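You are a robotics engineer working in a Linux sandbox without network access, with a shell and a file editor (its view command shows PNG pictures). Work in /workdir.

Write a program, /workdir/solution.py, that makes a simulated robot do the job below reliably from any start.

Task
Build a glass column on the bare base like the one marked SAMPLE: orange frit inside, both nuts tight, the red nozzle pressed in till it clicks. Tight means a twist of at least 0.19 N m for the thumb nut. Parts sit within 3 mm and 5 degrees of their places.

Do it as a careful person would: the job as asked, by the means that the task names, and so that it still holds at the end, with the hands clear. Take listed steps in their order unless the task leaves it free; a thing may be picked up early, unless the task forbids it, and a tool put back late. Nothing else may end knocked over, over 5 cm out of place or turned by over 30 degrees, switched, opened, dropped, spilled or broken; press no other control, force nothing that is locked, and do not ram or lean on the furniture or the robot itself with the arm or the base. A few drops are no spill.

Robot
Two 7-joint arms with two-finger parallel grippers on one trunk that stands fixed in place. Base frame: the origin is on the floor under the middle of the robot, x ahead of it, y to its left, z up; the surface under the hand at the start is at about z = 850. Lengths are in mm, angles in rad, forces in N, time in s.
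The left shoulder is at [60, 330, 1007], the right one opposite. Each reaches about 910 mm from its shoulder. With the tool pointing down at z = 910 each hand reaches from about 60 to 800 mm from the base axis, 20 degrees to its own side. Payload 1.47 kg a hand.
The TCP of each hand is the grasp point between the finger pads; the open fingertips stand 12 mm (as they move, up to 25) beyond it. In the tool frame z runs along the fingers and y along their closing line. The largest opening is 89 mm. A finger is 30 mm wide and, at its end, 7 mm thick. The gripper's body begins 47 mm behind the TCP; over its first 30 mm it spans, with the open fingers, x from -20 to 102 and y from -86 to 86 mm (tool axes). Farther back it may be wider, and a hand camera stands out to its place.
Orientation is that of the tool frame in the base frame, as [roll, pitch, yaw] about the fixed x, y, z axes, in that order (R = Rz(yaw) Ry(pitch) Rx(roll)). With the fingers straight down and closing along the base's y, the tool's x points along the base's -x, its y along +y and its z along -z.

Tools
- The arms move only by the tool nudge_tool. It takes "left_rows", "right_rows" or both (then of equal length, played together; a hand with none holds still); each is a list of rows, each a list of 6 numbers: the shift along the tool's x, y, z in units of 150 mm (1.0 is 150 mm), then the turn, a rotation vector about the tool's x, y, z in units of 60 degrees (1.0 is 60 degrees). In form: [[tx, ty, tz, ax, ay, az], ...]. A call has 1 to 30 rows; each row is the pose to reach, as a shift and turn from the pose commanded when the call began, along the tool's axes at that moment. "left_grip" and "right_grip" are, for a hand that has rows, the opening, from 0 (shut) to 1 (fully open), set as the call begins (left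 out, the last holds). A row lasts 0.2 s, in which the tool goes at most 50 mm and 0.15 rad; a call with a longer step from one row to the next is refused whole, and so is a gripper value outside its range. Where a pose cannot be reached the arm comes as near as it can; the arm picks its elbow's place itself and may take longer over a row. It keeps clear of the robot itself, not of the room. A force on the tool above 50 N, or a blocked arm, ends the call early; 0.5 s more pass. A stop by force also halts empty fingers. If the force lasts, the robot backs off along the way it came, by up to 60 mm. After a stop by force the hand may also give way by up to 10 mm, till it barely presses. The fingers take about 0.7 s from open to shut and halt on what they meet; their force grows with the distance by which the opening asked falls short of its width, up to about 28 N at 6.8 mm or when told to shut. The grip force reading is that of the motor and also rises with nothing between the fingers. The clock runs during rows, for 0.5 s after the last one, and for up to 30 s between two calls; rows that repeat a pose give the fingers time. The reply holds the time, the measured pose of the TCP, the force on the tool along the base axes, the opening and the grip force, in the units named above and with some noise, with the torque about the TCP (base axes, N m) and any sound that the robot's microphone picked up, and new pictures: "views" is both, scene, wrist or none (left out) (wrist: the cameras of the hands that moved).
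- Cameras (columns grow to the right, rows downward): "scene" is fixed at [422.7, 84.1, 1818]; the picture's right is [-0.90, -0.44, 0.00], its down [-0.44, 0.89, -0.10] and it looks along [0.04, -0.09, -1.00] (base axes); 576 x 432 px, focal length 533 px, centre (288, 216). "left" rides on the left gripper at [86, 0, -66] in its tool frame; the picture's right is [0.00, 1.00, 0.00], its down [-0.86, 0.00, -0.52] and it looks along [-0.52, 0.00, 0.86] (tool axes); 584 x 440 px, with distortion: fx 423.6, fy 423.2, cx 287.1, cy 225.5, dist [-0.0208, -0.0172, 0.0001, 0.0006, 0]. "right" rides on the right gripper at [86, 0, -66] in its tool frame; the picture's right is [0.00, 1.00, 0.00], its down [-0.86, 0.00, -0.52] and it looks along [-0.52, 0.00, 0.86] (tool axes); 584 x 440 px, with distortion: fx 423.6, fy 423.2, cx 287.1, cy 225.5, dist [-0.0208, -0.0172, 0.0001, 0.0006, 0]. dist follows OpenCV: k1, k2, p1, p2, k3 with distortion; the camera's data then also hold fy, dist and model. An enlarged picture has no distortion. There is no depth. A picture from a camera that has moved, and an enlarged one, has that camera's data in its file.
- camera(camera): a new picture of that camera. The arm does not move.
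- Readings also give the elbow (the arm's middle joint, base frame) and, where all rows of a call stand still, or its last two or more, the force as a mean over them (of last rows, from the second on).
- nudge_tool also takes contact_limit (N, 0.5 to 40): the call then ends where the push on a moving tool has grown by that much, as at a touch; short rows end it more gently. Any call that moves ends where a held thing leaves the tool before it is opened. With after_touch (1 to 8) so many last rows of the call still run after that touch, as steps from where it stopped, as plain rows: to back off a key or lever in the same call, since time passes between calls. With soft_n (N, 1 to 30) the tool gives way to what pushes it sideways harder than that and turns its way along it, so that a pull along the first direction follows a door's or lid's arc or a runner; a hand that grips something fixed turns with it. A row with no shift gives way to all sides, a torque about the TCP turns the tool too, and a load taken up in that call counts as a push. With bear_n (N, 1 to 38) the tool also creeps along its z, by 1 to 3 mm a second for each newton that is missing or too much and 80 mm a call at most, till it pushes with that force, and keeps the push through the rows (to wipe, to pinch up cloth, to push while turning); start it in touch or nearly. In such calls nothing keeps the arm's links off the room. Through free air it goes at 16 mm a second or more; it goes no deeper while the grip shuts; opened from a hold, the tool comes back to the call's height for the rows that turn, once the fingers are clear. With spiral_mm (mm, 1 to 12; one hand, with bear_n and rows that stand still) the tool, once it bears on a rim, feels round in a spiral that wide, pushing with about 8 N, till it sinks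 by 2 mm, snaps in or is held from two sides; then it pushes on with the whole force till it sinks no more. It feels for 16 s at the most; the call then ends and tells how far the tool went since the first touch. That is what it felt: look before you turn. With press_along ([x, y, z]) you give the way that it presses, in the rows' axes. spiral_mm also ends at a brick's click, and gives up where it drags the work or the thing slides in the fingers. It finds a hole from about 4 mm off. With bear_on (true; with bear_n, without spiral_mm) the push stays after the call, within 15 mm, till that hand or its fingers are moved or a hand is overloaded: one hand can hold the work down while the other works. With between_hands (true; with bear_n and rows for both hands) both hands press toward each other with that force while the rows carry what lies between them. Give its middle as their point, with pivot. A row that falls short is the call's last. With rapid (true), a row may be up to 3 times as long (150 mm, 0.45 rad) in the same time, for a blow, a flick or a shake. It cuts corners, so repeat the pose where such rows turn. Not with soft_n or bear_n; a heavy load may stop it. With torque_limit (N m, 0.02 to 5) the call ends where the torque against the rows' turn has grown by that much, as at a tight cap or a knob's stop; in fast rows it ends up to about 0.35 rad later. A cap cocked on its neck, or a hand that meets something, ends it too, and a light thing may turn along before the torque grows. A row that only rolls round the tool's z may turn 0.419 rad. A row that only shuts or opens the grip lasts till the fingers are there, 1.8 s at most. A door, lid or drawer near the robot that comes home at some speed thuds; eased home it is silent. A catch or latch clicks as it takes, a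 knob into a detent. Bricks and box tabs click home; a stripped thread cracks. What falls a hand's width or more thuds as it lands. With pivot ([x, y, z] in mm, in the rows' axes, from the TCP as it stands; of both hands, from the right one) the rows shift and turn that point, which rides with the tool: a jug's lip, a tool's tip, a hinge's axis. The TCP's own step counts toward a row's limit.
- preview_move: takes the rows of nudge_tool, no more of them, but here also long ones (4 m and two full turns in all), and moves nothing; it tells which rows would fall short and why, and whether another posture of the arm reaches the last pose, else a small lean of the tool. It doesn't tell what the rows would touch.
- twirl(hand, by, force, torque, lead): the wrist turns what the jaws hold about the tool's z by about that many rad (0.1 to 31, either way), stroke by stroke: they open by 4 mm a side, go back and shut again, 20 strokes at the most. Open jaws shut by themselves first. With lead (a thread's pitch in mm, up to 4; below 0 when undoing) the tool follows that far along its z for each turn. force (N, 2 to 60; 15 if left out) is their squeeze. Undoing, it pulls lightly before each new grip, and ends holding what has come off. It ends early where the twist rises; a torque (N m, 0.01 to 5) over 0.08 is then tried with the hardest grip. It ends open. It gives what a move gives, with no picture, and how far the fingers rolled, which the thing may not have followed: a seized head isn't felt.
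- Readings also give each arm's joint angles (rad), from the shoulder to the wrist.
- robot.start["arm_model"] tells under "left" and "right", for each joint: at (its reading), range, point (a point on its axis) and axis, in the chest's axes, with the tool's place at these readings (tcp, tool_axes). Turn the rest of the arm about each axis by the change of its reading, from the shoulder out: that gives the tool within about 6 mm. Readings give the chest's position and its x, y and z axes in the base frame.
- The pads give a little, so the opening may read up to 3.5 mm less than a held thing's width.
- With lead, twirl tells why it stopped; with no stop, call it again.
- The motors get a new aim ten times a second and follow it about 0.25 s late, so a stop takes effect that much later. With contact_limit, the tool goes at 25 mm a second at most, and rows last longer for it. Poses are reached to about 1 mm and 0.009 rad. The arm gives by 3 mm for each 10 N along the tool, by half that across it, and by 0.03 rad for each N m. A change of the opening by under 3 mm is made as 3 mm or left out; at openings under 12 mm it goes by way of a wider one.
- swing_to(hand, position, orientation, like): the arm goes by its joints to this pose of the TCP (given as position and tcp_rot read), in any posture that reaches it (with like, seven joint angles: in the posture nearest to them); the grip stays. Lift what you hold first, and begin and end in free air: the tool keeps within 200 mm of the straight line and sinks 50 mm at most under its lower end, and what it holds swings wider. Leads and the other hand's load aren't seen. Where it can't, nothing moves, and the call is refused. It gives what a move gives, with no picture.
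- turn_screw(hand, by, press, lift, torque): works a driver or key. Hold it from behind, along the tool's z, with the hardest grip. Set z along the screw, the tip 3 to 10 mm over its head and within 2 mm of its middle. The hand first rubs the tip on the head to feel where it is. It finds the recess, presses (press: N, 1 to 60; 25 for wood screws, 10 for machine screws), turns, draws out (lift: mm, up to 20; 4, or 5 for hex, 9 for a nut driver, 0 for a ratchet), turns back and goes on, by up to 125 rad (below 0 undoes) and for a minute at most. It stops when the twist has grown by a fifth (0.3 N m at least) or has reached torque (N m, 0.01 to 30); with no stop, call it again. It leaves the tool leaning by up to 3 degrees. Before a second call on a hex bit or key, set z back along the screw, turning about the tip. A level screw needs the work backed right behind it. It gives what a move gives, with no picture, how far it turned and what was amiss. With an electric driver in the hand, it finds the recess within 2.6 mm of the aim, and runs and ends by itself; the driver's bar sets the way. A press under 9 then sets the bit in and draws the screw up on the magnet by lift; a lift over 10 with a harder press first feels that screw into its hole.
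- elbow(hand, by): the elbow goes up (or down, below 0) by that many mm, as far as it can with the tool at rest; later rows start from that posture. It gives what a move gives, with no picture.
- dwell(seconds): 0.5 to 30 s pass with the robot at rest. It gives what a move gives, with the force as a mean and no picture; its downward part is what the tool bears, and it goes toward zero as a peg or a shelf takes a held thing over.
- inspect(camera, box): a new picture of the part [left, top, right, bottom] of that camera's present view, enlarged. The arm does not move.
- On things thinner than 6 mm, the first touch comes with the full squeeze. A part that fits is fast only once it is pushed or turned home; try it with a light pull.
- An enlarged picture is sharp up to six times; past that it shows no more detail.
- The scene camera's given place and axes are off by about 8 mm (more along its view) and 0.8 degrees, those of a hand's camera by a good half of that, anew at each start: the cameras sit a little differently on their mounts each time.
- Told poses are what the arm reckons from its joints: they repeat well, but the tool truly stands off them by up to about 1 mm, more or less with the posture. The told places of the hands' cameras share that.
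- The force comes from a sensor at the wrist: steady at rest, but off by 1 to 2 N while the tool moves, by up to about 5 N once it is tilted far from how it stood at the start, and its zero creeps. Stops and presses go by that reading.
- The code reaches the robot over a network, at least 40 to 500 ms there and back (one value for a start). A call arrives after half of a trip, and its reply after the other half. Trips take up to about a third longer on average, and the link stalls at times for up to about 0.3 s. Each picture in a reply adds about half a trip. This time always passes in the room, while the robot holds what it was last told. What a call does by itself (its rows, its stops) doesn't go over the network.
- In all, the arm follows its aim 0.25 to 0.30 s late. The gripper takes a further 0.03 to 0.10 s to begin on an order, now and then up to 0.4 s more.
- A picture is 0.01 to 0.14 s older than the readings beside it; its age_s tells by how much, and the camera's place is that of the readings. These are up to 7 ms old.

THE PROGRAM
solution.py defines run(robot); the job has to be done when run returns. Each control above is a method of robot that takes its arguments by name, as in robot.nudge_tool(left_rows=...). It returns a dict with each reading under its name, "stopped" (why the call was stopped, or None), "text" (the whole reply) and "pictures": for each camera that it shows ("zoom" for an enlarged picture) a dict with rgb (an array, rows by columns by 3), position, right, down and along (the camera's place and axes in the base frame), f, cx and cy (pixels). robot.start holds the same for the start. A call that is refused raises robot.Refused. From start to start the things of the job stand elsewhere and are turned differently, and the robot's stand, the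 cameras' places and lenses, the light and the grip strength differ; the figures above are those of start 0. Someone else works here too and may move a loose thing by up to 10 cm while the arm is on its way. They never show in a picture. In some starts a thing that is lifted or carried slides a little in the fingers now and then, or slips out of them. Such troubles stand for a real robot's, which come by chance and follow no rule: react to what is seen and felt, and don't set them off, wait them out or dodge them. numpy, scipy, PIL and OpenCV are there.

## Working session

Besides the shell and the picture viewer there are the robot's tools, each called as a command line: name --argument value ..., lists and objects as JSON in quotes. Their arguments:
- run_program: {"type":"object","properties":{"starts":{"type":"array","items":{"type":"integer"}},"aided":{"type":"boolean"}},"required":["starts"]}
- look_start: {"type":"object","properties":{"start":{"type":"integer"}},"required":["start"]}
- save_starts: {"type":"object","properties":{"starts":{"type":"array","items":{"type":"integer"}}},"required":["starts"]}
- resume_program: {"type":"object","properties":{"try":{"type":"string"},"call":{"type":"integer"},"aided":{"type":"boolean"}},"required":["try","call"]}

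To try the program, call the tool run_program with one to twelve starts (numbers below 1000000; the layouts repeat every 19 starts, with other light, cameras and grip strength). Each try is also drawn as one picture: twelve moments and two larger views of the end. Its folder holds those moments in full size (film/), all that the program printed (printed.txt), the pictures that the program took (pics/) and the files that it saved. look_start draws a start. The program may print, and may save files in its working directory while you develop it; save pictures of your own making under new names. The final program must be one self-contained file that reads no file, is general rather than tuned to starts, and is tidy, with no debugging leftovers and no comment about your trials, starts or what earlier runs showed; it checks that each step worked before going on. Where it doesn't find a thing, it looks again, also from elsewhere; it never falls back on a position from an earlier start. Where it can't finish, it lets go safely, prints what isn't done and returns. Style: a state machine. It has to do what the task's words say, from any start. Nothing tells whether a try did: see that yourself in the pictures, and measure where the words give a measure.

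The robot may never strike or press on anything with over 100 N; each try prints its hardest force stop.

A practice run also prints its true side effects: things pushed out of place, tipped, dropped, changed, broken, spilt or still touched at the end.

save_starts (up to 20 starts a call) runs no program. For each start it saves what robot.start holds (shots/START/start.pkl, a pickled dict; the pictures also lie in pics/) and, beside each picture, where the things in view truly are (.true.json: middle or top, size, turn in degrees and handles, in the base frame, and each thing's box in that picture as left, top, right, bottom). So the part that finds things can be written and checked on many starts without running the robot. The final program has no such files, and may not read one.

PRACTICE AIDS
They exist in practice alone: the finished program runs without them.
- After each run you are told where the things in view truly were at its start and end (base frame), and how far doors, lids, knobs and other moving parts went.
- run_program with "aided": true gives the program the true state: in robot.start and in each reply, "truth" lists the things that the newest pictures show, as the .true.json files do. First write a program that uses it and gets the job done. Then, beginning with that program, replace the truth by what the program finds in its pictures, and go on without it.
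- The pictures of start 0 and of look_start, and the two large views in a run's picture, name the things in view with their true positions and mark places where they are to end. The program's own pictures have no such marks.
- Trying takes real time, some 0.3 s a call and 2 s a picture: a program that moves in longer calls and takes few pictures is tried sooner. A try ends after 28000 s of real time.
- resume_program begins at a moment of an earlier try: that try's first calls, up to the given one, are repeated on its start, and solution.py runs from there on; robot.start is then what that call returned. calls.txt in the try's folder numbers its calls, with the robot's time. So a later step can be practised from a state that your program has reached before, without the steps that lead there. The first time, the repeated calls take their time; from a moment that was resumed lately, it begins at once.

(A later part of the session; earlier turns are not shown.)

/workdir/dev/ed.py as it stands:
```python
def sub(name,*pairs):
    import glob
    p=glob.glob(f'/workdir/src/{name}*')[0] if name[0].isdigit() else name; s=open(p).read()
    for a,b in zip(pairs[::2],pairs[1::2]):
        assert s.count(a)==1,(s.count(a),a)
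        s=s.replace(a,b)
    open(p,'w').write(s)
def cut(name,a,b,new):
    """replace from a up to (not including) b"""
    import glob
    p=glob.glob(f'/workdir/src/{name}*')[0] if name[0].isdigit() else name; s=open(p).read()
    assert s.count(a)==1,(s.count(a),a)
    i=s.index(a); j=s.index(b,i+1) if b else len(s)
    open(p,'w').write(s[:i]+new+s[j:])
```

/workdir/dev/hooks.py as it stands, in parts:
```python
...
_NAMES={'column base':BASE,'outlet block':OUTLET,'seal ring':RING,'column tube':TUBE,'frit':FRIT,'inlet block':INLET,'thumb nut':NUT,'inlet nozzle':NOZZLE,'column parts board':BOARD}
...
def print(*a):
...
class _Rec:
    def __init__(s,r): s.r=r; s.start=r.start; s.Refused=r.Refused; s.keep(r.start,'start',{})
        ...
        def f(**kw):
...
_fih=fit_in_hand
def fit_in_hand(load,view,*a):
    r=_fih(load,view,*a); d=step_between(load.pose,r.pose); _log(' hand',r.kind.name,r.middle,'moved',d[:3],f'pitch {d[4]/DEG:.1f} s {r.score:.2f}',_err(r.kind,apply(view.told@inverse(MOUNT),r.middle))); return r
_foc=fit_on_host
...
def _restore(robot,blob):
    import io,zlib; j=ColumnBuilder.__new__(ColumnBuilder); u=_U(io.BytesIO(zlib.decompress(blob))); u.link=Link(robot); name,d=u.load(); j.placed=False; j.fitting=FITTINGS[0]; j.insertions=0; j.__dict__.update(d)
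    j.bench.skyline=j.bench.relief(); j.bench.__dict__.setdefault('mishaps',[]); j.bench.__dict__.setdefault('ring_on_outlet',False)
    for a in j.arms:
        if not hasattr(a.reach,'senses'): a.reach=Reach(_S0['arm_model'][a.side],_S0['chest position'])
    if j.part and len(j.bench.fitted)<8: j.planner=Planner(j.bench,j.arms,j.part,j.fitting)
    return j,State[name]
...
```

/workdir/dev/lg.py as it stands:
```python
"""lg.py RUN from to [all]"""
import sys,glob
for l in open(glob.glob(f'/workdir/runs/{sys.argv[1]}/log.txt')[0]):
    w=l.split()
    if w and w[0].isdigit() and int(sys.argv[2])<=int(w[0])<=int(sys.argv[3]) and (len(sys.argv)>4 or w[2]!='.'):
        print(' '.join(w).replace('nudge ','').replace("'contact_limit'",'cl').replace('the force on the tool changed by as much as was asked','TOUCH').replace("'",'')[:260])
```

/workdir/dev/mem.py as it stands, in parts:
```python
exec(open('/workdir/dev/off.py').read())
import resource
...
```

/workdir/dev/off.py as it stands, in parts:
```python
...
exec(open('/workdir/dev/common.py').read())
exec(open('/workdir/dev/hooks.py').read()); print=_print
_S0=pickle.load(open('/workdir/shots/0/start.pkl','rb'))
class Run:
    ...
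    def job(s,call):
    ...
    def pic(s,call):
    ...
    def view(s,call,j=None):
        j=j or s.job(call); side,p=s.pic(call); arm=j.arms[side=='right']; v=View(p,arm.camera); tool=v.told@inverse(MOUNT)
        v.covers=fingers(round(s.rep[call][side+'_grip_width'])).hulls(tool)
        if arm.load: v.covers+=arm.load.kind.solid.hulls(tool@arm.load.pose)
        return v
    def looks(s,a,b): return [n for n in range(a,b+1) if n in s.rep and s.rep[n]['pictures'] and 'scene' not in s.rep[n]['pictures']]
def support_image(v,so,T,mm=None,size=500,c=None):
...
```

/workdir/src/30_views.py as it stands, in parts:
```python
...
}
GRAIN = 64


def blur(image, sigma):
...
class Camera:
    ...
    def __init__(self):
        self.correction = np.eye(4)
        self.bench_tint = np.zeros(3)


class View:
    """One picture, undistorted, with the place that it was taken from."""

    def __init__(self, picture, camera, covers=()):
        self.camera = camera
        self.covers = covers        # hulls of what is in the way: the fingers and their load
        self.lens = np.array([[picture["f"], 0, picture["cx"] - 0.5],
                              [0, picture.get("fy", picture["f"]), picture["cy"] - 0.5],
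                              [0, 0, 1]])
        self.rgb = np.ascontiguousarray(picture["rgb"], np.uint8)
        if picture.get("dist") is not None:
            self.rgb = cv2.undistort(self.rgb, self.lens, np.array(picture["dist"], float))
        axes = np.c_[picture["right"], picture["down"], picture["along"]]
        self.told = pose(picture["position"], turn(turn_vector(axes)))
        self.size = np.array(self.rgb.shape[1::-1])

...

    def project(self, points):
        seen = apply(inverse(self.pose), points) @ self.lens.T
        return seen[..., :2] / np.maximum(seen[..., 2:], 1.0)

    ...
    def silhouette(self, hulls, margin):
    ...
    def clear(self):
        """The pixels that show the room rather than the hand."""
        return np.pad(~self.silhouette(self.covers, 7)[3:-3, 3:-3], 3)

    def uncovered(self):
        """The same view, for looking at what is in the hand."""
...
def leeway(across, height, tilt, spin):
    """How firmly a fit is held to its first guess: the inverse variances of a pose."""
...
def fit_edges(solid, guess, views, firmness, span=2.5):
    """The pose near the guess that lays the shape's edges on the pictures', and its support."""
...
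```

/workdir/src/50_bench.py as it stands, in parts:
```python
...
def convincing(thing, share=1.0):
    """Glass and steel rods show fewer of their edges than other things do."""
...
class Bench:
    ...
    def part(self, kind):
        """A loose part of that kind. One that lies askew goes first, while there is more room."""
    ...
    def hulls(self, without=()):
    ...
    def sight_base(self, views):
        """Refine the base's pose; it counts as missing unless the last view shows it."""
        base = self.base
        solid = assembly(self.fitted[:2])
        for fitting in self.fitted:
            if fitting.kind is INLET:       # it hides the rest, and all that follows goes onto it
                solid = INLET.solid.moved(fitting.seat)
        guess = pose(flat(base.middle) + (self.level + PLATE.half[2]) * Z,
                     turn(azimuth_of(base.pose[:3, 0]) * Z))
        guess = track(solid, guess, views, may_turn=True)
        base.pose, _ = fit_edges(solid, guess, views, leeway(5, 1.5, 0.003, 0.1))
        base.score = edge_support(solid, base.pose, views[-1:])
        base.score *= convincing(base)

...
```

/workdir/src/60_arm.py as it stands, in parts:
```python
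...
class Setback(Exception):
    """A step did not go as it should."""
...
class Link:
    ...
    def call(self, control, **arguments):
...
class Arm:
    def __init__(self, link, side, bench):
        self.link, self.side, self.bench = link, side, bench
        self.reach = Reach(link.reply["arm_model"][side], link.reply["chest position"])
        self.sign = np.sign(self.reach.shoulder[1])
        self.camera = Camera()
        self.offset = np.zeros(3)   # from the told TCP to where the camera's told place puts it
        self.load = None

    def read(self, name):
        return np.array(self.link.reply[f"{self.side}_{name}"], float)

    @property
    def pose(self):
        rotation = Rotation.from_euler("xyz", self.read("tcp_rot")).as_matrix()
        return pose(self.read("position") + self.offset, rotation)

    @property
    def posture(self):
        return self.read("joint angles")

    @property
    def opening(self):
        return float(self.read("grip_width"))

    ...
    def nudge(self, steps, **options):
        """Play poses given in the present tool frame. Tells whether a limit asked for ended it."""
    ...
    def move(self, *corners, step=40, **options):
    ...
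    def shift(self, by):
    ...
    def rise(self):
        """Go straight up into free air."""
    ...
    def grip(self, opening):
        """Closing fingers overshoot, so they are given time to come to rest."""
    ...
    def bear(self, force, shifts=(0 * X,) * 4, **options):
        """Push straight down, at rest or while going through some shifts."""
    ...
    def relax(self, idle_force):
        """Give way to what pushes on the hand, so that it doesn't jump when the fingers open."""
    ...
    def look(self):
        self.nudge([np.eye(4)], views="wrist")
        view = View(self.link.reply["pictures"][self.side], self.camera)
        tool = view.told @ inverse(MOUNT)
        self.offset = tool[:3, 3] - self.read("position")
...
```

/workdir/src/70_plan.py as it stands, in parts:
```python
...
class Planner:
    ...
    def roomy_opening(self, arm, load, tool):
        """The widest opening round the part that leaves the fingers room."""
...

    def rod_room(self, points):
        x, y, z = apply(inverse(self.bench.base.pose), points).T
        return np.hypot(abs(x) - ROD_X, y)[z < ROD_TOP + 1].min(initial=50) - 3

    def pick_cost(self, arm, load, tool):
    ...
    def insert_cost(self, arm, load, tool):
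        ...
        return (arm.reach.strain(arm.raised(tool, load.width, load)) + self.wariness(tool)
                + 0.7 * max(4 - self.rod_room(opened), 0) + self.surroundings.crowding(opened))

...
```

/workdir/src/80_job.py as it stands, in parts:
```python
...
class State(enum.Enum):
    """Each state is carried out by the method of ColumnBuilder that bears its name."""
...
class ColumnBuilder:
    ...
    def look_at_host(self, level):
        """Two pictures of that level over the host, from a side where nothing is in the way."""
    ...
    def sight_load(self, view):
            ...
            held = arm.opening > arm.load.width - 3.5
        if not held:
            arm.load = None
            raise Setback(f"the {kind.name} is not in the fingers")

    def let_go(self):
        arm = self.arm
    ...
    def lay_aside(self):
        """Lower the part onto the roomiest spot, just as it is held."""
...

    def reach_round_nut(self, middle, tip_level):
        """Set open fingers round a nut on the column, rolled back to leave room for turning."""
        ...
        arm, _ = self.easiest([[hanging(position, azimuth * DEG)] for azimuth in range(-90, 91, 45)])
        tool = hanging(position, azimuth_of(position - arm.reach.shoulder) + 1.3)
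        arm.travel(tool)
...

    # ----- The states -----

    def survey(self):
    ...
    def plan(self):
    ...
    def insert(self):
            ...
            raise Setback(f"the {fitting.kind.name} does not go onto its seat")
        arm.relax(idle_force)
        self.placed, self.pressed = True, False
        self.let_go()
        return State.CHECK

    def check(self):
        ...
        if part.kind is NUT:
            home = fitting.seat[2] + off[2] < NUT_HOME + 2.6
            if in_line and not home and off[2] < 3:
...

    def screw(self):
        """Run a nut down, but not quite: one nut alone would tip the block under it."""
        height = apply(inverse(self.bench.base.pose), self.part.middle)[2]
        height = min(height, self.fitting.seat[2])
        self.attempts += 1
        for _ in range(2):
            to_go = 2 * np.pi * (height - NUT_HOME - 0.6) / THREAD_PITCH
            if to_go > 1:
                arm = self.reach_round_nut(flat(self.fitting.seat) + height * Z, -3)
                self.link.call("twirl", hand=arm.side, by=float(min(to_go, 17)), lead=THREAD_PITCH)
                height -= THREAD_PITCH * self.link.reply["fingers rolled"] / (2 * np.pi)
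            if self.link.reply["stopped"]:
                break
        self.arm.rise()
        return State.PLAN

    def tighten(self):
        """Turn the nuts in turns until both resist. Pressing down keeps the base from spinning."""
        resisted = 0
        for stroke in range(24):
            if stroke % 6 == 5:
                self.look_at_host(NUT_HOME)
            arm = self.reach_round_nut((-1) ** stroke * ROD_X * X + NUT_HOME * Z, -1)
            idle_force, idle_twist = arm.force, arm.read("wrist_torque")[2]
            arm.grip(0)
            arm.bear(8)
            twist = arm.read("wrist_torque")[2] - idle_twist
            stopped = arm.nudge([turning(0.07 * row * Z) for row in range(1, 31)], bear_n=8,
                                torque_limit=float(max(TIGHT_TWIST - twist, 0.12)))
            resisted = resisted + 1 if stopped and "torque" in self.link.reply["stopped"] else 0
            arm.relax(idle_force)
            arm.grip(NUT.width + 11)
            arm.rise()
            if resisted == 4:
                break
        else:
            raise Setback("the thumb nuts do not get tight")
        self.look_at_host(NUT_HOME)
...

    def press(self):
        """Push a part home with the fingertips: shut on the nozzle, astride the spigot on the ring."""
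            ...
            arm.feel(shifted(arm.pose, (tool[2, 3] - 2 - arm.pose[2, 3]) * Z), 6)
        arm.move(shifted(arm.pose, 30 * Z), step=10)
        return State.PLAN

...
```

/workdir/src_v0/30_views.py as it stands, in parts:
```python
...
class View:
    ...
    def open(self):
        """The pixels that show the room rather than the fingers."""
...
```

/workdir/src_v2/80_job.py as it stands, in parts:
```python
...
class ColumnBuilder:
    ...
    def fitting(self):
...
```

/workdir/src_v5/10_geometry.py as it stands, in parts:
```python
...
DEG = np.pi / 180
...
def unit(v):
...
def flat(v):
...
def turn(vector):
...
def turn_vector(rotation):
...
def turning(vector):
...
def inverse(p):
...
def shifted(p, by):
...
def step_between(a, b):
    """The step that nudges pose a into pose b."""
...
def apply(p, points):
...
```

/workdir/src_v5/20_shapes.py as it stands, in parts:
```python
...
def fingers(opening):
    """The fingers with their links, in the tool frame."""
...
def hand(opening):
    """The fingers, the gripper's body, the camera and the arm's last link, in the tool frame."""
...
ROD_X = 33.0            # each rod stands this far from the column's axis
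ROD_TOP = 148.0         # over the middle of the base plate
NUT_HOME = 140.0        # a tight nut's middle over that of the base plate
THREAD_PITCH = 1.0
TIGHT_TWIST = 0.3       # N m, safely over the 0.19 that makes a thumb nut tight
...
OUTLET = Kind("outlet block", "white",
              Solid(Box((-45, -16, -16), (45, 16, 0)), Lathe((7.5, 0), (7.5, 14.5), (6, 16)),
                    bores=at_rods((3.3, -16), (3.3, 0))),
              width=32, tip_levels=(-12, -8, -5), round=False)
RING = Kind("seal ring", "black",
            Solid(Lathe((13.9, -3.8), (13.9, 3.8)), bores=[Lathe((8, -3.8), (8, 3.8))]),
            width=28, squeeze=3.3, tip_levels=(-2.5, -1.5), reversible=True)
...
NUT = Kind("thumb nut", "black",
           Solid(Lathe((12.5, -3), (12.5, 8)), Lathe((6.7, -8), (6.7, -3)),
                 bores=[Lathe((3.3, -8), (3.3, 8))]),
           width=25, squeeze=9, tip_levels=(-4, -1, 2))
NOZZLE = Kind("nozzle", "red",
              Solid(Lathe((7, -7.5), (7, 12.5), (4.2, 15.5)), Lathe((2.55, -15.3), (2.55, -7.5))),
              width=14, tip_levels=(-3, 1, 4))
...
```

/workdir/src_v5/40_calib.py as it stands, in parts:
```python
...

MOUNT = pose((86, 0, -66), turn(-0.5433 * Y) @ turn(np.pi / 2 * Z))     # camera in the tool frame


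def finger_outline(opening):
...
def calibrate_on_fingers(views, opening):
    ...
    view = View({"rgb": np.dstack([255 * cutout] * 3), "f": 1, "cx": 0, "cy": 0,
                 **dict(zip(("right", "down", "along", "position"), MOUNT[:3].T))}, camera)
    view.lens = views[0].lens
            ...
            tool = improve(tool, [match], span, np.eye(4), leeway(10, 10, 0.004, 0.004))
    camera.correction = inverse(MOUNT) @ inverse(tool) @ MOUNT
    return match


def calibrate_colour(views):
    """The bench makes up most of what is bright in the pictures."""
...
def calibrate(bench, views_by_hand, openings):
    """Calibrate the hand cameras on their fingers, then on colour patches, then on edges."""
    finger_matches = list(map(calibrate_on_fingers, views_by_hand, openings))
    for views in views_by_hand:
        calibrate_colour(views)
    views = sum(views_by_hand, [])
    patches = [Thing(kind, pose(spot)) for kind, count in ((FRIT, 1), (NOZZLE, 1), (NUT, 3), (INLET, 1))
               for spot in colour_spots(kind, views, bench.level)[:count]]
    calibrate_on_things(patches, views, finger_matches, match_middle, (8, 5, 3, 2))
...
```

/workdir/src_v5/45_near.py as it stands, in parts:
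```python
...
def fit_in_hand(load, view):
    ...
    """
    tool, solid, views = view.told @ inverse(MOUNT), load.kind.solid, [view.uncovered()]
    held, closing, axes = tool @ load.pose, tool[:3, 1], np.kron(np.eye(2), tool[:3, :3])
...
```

```bash
cd /workdir && cat > /tmp/e.py <<'E'
exec(open('/workdir/dev/ed.py').read())
sub('40','''MOUNT = pose((86, 0, -66), turn(-0.5433 * Y) @ turn(np.pi / 2 * Z))     # camera in the tool frame

''','''def calibrate_mount(views):
    """Tell how a camera's told places follow from the told poses of its hand."""
    camera = views[0].camera
    slopes = np.vstack([np.c_[view.told[:3, :3], np.eye(3)] for view in views])
    misses = np.concatenate([(view.told @ inverse(MOUNT))[:3, 3] - view.told_tcp for view in views])
    step = np.linalg.solve(slopes.T @ slopes + np.diag([1, 1, 0, 0, 0, 0]), slopes.T @ misses)
    camera.mount, camera.offset = MOUNT @ pose(step[:3]), step[3:]

''','MOUNT[:3].T))}','camera.mount[:3].T))}','inverse(MOUNT) @ inverse(tool) @ MOUNT','inverse(camera.mount) @ inverse(tool) @ camera.mount',
'''    finger_matches = list(map(calibrate_on_fingers, views_by_hand, openings))
    for views in views_by_hand:
        calibrate_colour(views)
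''','''    for views in views_by_hand:
        calibrate_mount(views)
        calibrate_colour(views)
    finger_matches = list(map(calibrate_on_fingers, views_by_hand, openings))
''')
sub('30','GRAIN = 64\n','GRAIN = 64\nMOUNT = pose((86.4, 0, -66.2), turn(-0.5433 * Y) @ turn(np.pi / 2 * Z))     # a camera\'s usual seat\n',
'''        self.correction = np.eye(4)
''','''        self.mount = MOUNT              # its told pose in the tool frame
        self.offset = np.zeros(3)       # from the told TCP to where the camera's told place puts it
        self.correction = np.eye(4)     # from its told pose to its true one
''','''    def __init__(self, picture, camera, covers=()):
        self.camera = camera
        self.covers = covers        # hulls of what is in the way: the fingers and their load
''','''    def __init__(self, picture, camera, told_tcp=None, covers=()):
        self.camera, self.told_tcp = camera, told_tcp
        self.covers = covers        # the hulls of the fingers and their load, in the tool frame
''','''    def project(self, points):''','''    @property
    def tool(self):
        return self.told @ inverse(self.camera.mount)

    def project(self, points):''','''        return np.pad(~self.silhouette(self.covers, 7)[3:-3, 3:-3], 3)''',
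'''        covered = self.silhouette([apply(self.tool, corners) for corners in self.covers], 7)
        return np.pad(~covered[3:-3, 3:-3], 3)''')
sub('45','view.told @ inverse(MOUNT), load','view.tool, load')
sub('60','''        self.offset = np.zeros(3)   # from the told TCP to where the camera's told place puts it
''','','self.read("position") + self.offset','self.read("position") + self.camera.offset')
cut('60','        view = View(self.link.reply["pictures"][self.side], self.camera)',None,'''        covers = fingers(round(self.opening)).hulls(np.eye(4)) + (self.load.hulls() if self.load else [])
        return View(self.link.reply["pictures"][self.side], self.camera, self.read("position"), covers)
''')
sub('50','base.score *= convincing(base)','base.score *= convincing(base, 0.8)')
sub('70','''    def rod_room(self, points):
        x, y, z = apply(inverse(self.bench.base.pose), points).T
        return np.hypot(abs(x) - ROD_X, y)[z < ROD_TOP + 1].min(initial=50) - 3
''','''    def rod_cost(self, points):
        """What it costs to come near the rods, or worse, to be wedged between the nuts on them."""
        x, y, z = apply(inverse(self.bench.base.pose), points).T
        apart = np.hypot(abs(x) - ROD_X, y)[z < ROD_TOP + 1].min(initial=50)
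        return 4 * max(NUT.width / 2 + 4 - apart, 0) if self.kind is NOZZLE else 0.7 * max(7 - apart, 0)
''','0.7 * max(4 - self.rod_room(opened), 0)','self.rod_cost(opened)')
sub('/workdir/dev/hooks.py','apply(view.told@inverse(MOUNT),r.middle)','apply(view.tool,r.middle)',
'''    for a in j.arms:
        if not hasattr(a.reach''','''    for a in j.arms:
        if not hasattr(a.camera,'mount'): a.camera.mount=shifted(MOUNT,(-.4,0,.2)); a.camera.offset=a.offset
        if not hasattr(a.reach''')
cut('/workdir/dev/off.py','        j=j or s.job(call); side','    def looks(','''        j=j or s.job(call); side,p=s.pic(call); arm=j.arms[side=='right']; d=s.rep[call]
        return View(p,arm.camera,np.array(d[side+'_position']),fingers(round(d[side+'_grip_width'])).hulls(np.eye(4))+(arm.load.hulls() if arm.load else []))
''')
E
python3 /tmp/e.py; cat > /tmp/a.py <<'E'
exec(open('/workdir/dev/off.py').read())
np.set_printoptions(precision=2)
for name in ('033_start74','033_start63'):
    R=Run(name)
    class Rb: start=R.rep[0]
    j=ColumnBuilder(Rb); L=R.looks(1,70)[:16]; V=[R.view(k,j) for k in L]
    _cf=calibrate_on_fingers
    def calibrate_on_fingers(v,o): m=_cf(v,o); print(' fingers',v[0].camera.correction[:3,3]); return m
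    calibrate(j.bench,[V[:8],V[8:]],[88.8,88.8]); calibrate_on_fingers=_cf
    for a in j.arms: c=a.camera; print(c.mount[:3,3],c.offset,c.correction[:3,3],turn_vector(c.correction[:3,:3])/DEG)
    if name[-2:]=='74':
        j0=R.job(195); a=j0.arms[1]; a.camera=j.arms[1].camera; print(_fih(a.load,R.view(195,j0)).middle)
for name,n in (('033_start67',615),('033_start59',590),('033_start65',640),('033_start58',610)):
    R=Run(name); n=[int(l.split()[0]) for l in open(R.dir+'/log.txt') if 'PICK 7' in l][0]; j=R.job(n); j.plan(); t=j.transfer
    T=t.goal@inverse(t.load.pose); print(name,t.arm.side,abs(T[:3,1]@j.bench.base.pose[:3,0]),t.load.middle,j.planner.roomy_opening(t.arm,t.load,T))
E
python3 /tmp/a.py
```

```text
 fingers [-0.44 -0.04 -3.99]
 fingers [  2.41  -1.84 -16.32]
[ 86.3   -0.1  -66.04] [0.22 1.35 0.8 ] [ 0.14  0.21 -3.9 ] [ 0.08 -0.21  0.17]
[ 83.38  -0.05 -61.31] [-1.17  0.39 -0.23] [  2.77  -1.88 -16.77] [ 0.11 -0.08  0.39]
[12.24 -0.25 24.41]
 fingers [-3.35  0.31 -7.76]
 fingers [ 5.85 -0.28  0.66]
[ 86.48   0.   -66.6 ] [-1.36  0.33  0.27] [-3.43 -0.55 -7.66] [-0.37 -0.12 -0.61]
[ 86.44   0.   -66.27] [-0.42 -1.44 -0.05] [ 5.95 -0.47  0.72] [-0.04 -0.19 -0.44]
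033_start67 left 9.175356982042354e-17 [-0.    0.   21.96] 28
033_start59 right 5.575052234531414e-17 [-0.    0.   21.96] 28
033_start65 left 1.5053795653514874e-16 [-12.53   0.    26.93] 28
033_start58 right 1.762302894319387e-16 [-0.    0.   21.96] 28
```

```bash
cd /workdir && cat > /tmp/a.py <<'E'
exec(open('/workdir/dev/off.py').read())
np.set_printoptions(precision=2)
R=Run('033_start74')
class Rb: start=R.rep[0]
j=ColumnBuilder(Rb); L=R.looks(1,70)[:16]; V=[R.view(k,j) for k in L]
calibrate(j.bench,[V[:8],V[8:]],[88.8,88.8]); print(j.bench.level)
for n,kind in ((66,RING),(127,RING),(189,RING),(440,OUTLET),(195,RING),(448,OUTLET)):
    for new in (0,1):
        j0=R.job(n+8 if n in(66,127,189) else n-1)
        if new: j0.arms[1].camera=j.arms[1].camera
        v=R.view(n,j0).uncovered(); t=[t for t in R.rep[n]['truth'] if _NAMES.get(t['name']) is kind][0]; c=np.array(t['centre'],float)
        G=pose(c,j0.bench.part(kind).pose[:3,:3]); ray=unit(c-v.pose[:3,3])
        P,s=max((fit_edges(kind.solid,shifted(G,d*ray),[v],leeway(5,5,.02,.05)) for d in range(-8,9,2)),key=lambda f:f[1])
        print(n,new,P[:3,3]-c,round(s,2),apply(inverse(v.tool),P[:3,3]))
E
python3 /tmp/a.py
```

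```text
849.979986866199
66 0 [-1.97 -1.22 -5.87] 0.86 [-26.76   0.18  60.75]
66 1 [-1.3  -0.38 -0.45] 0.86 [-26.53   0.21  60.7 ]
127 0 [-2.23  0.35 -5.39] 0.82 [-25.54  -0.13  60.27]
127 1 [-1.58 -0.2  -0.51] 0.83 [-25.69  -0.11  60.67]
189 0 [ 3.54 -2.09 -4.31] 0.81 [23.18 -0.98 61.92]
189 1 [-0.05 -1.03 -1.32] 0.81 [23.04 -1.13 62.52]
440 0 [-4.69 -0.07 -5.45] 0.65 [-2.12 -0.   56.99]
440 1 [-1.87 -0.42 -0.73] 0.65 [-1.9  -0.06 56.97]
195 0 [ 5.14 -2.47 -4.83] 0.65 [ 6.65  0.66 30.72]
195 1 [ 1.82 -1.44 -1.86] 0.65 [ 6.3   0.53 31.44]
448 0 [-4.79  0.72 -5.61] 0.61 [-3.53 -0.01 22.34]
448 1 [-1.96  0.39 -0.91] 0.61 [-3.29 -0.06 22.34]
```

```bash
cd /workdir && cat > /tmp/e.py <<'E'
exec(open('/workdir/dev/ed.py').read())
sub('80','home = fitting.seat[2] + off[2] < NUT_HOME + 2.6','home = fitting.seat[2] + off[2] < NUT_HOME + 3.2')
cut('80','    def screw(self):','    def press(self):','''    def screw(self):
        """Run a nut down, but not quite: one nut alone would tip the block under it."""
        base, seat = self.bench.base, self.fitting.seat
        height = apply(inverse(base.pose), self.part.middle)[2]
        height = seat[2] if height > seat[2] - 0.8 else height - 1
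        self.attempts += 1
        for _ in range(2):
            to_go = 2 * np.pi * (height - NUT_HOME - 0.6) / THREAD_PITCH
            if to_go < 1:
                break
            arm = self.reach_round_nut(flat(seat) + height * Z, -3)
            before = arm.pose
            self.link.call("twirl", hand=arm.side, by=float(min(to_go, 17)), lead=THREAD_PITCH)
            base.pose = shifted(base.pose, 0.7 * flat(step_between(before, arm.pose)[:3]))    # it is dragged
            height -= THREAD_PITCH * self.link.reply["fingers rolled"] / (2 * np.pi)
            if self.link.reply["stopped"]:
                if height > NUT_HOME + 1.5 and self.bench.fitted[-1].kind is NUT:
                    for _ in range(3):      # the other nut has tipped the block against this one
                        self.turn_nut(-np.sign(seat[0]), -1)
                break
        self.arm.rise()
        return State.PLAN

    def tighten(self):
        """Turn the nuts in turns until both have resisted twice."""
        resisted = 0
        for stroke in range(30):
            if stroke % 6 == 5:
                self.look_at_host(NUT_HOME)
            resisted = resisted + 1 if self.turn_nut((-1) ** stroke, 1) else 0
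            if resisted == 4:
                self.look_at_host(NUT_HOME)
                self.nuts_tight, self.attempts = True, 0
                return State.PLAN
        raise Setback("the thumb nuts do not get tight")

''')
sub('80','''    # ----- The states -----
''','''    def turn_nut(self, side, sense):
        """Give a nut one stroke, pressing down so that the base stays. Tells whether it resisted."""
        arm = self.reach_round_nut(side * ROD_X * X + NUT_HOME * Z, -1, sense)
        idle_force, idle_twist = arm.force, arm.read("wrist_torque")[2]
        arm.grip(0)
        arm.bear(8)
        twist = arm.read("wrist_torque")[2] - idle_twist
        limit = max(TIGHT_TWIST - twist, 0.12) if sense > 0 else 2 * TIGHT_TWIST
        arm.nudge([turning(sense * 0.07 * row * Z) for row in range(1, 31)],
                  bear_n=8, torque_limit=float(limit))
        resisted = "torque" in (self.link.reply["stopped"] or "")
        arm.relax(idle_force)
        arm.grip(NUT.width + 11)
        arm.rise()
        return resisted

    # ----- The states -----
''','def reach_round_nut(self, middle, tip_level):','def reach_round_nut(self, middle, tip_level, sense=1):',
'arm.reach.shoulder) + 1.3)','arm.reach.shoulder) + 1.3 * sense)',
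'''        if not held:
            arm.load = None
''','''        if not held:
            if arm.read("grasp_force") > 2:     # something is still caught in the fingers
                self.lay_aside()
            arm.load = None
''','''        arm.move(shifted(arm.pose, 30 * Z), step=10)
''','''        arm.relax(idle_force)
        arm.shift(20 * Z)
''')
E
python3 /tmp/e.py; python3 dev/lg.py 033_start63 470 476 | cut -c1-100; python3 dev/build.py 033_start63 474 cap=2300; grep -h "not in the fingers" -B2 runs/03[0-3]*/log.txt | grep "views" | sed 's/.* w //' | tr '\n' ';'
```

```text
474 1110 base 2 base [495.5 -95.2 856.1] tilt 0.0 s 0.46 yaw -161.4 err [-0.5 -1.2 -0.9] ttilt 0
474 1110 check thumb nut [ 462.5 -104.6 1000.1] tilt 0.0 s 0.73 off [ 1.3 -1.6 -1.7] err [-1.5 -0.6 
474 1110 SCREW 6
25.2 0.0  ;25.6 5.3  ;22.8 0.0  {'heard': 'thud, thud, thud'};25.1 0.1  ;25.2 0.1  ;15.6 0.1  ;15.6 0.1  ;24.8 0.1  ;25.2 0.1  ;24.4 0.1  ;9.6 0.1  ;8.4 0.1  ;24.4 0.0  ;17.2 0.1  ;24.8 0.0  ;24.9 0.1  ;24.9 0.2  ;24.9 0.1  ;24.9 0.0  ;27.3 5.9  ;
```

resume_program --try "033_start63" --call 474 --aided true

```text
start 63: the program ran to its end; ended at 1648 s after 271 calls; force stops 0; side effects: none; picture: runs/035_start63/film.png
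truly, at the start (base frame, mm): column base middle [496.0, -94.0, 927.0], turned 17.0 degrees; outlet block middle [682.0, -248.0, 866.0], turned 108.0 degrees; seal ring middle [719.0, -54.0, 854.0], turned 111.0 degrees; column tube middle [609.0, -167.0, 892.0], turned -161.0 degrees; frit middle [486.0, 109.0, 858.0], turned -12.0 degrees; inlet block middle [635.0, -22.0, 862.0], turned 87.0 degrees; thumb nut middle [694.0, 1.0, 858.0], turned -132.0 degrees; thumb nut middle [708.0, 217.0, 858.0], turned 103.0 degrees; inlet nozzle middle [481.0, 162.0, 865.0], turned 84.0 degrees; column parts board middle [600.0, 115.0, 858.0], turned -90.0 degrees
truly, at the end (base frame, mm): column base middle [484.0, -133.0, 927.0], turned -61.0 degrees; outlet block middle [485.0, -133.0, 880.0], turned 119.0 degrees; inlet block middle [485.0, -133.0, 977.0], turned -61.0 degrees; thumb nut middle [468.0, -103.0, 998.0], turned 112.0 degrees; thumb nut middle [501.0, -162.0, 996.0], turned -168.0 degrees; inlet nozzle middle [485.0, -133.0, 997.0], turned -24.0 degrees
truly, parts that move: lab cleaner bottle trigger turns from 0 (shut) to 20 (open) degrees: -0 at the start, -0 to -0 on the way, -0 at the end; dial turns from 0 (shut) to 355 (open) degrees: 0 at the start, 0 to 0 on the way, 0 at the end; balance switch turns from 0 (shut) to 24 (open) degrees: -0 at the start, -0 to -0 on the way, -0 at the end; tare key slides from 0 (shut) to 3 (open) mm: -0 at the start, -0 to -0 on the way, -0 at the end
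[745] The column is built.
real 868 cpu 13
```

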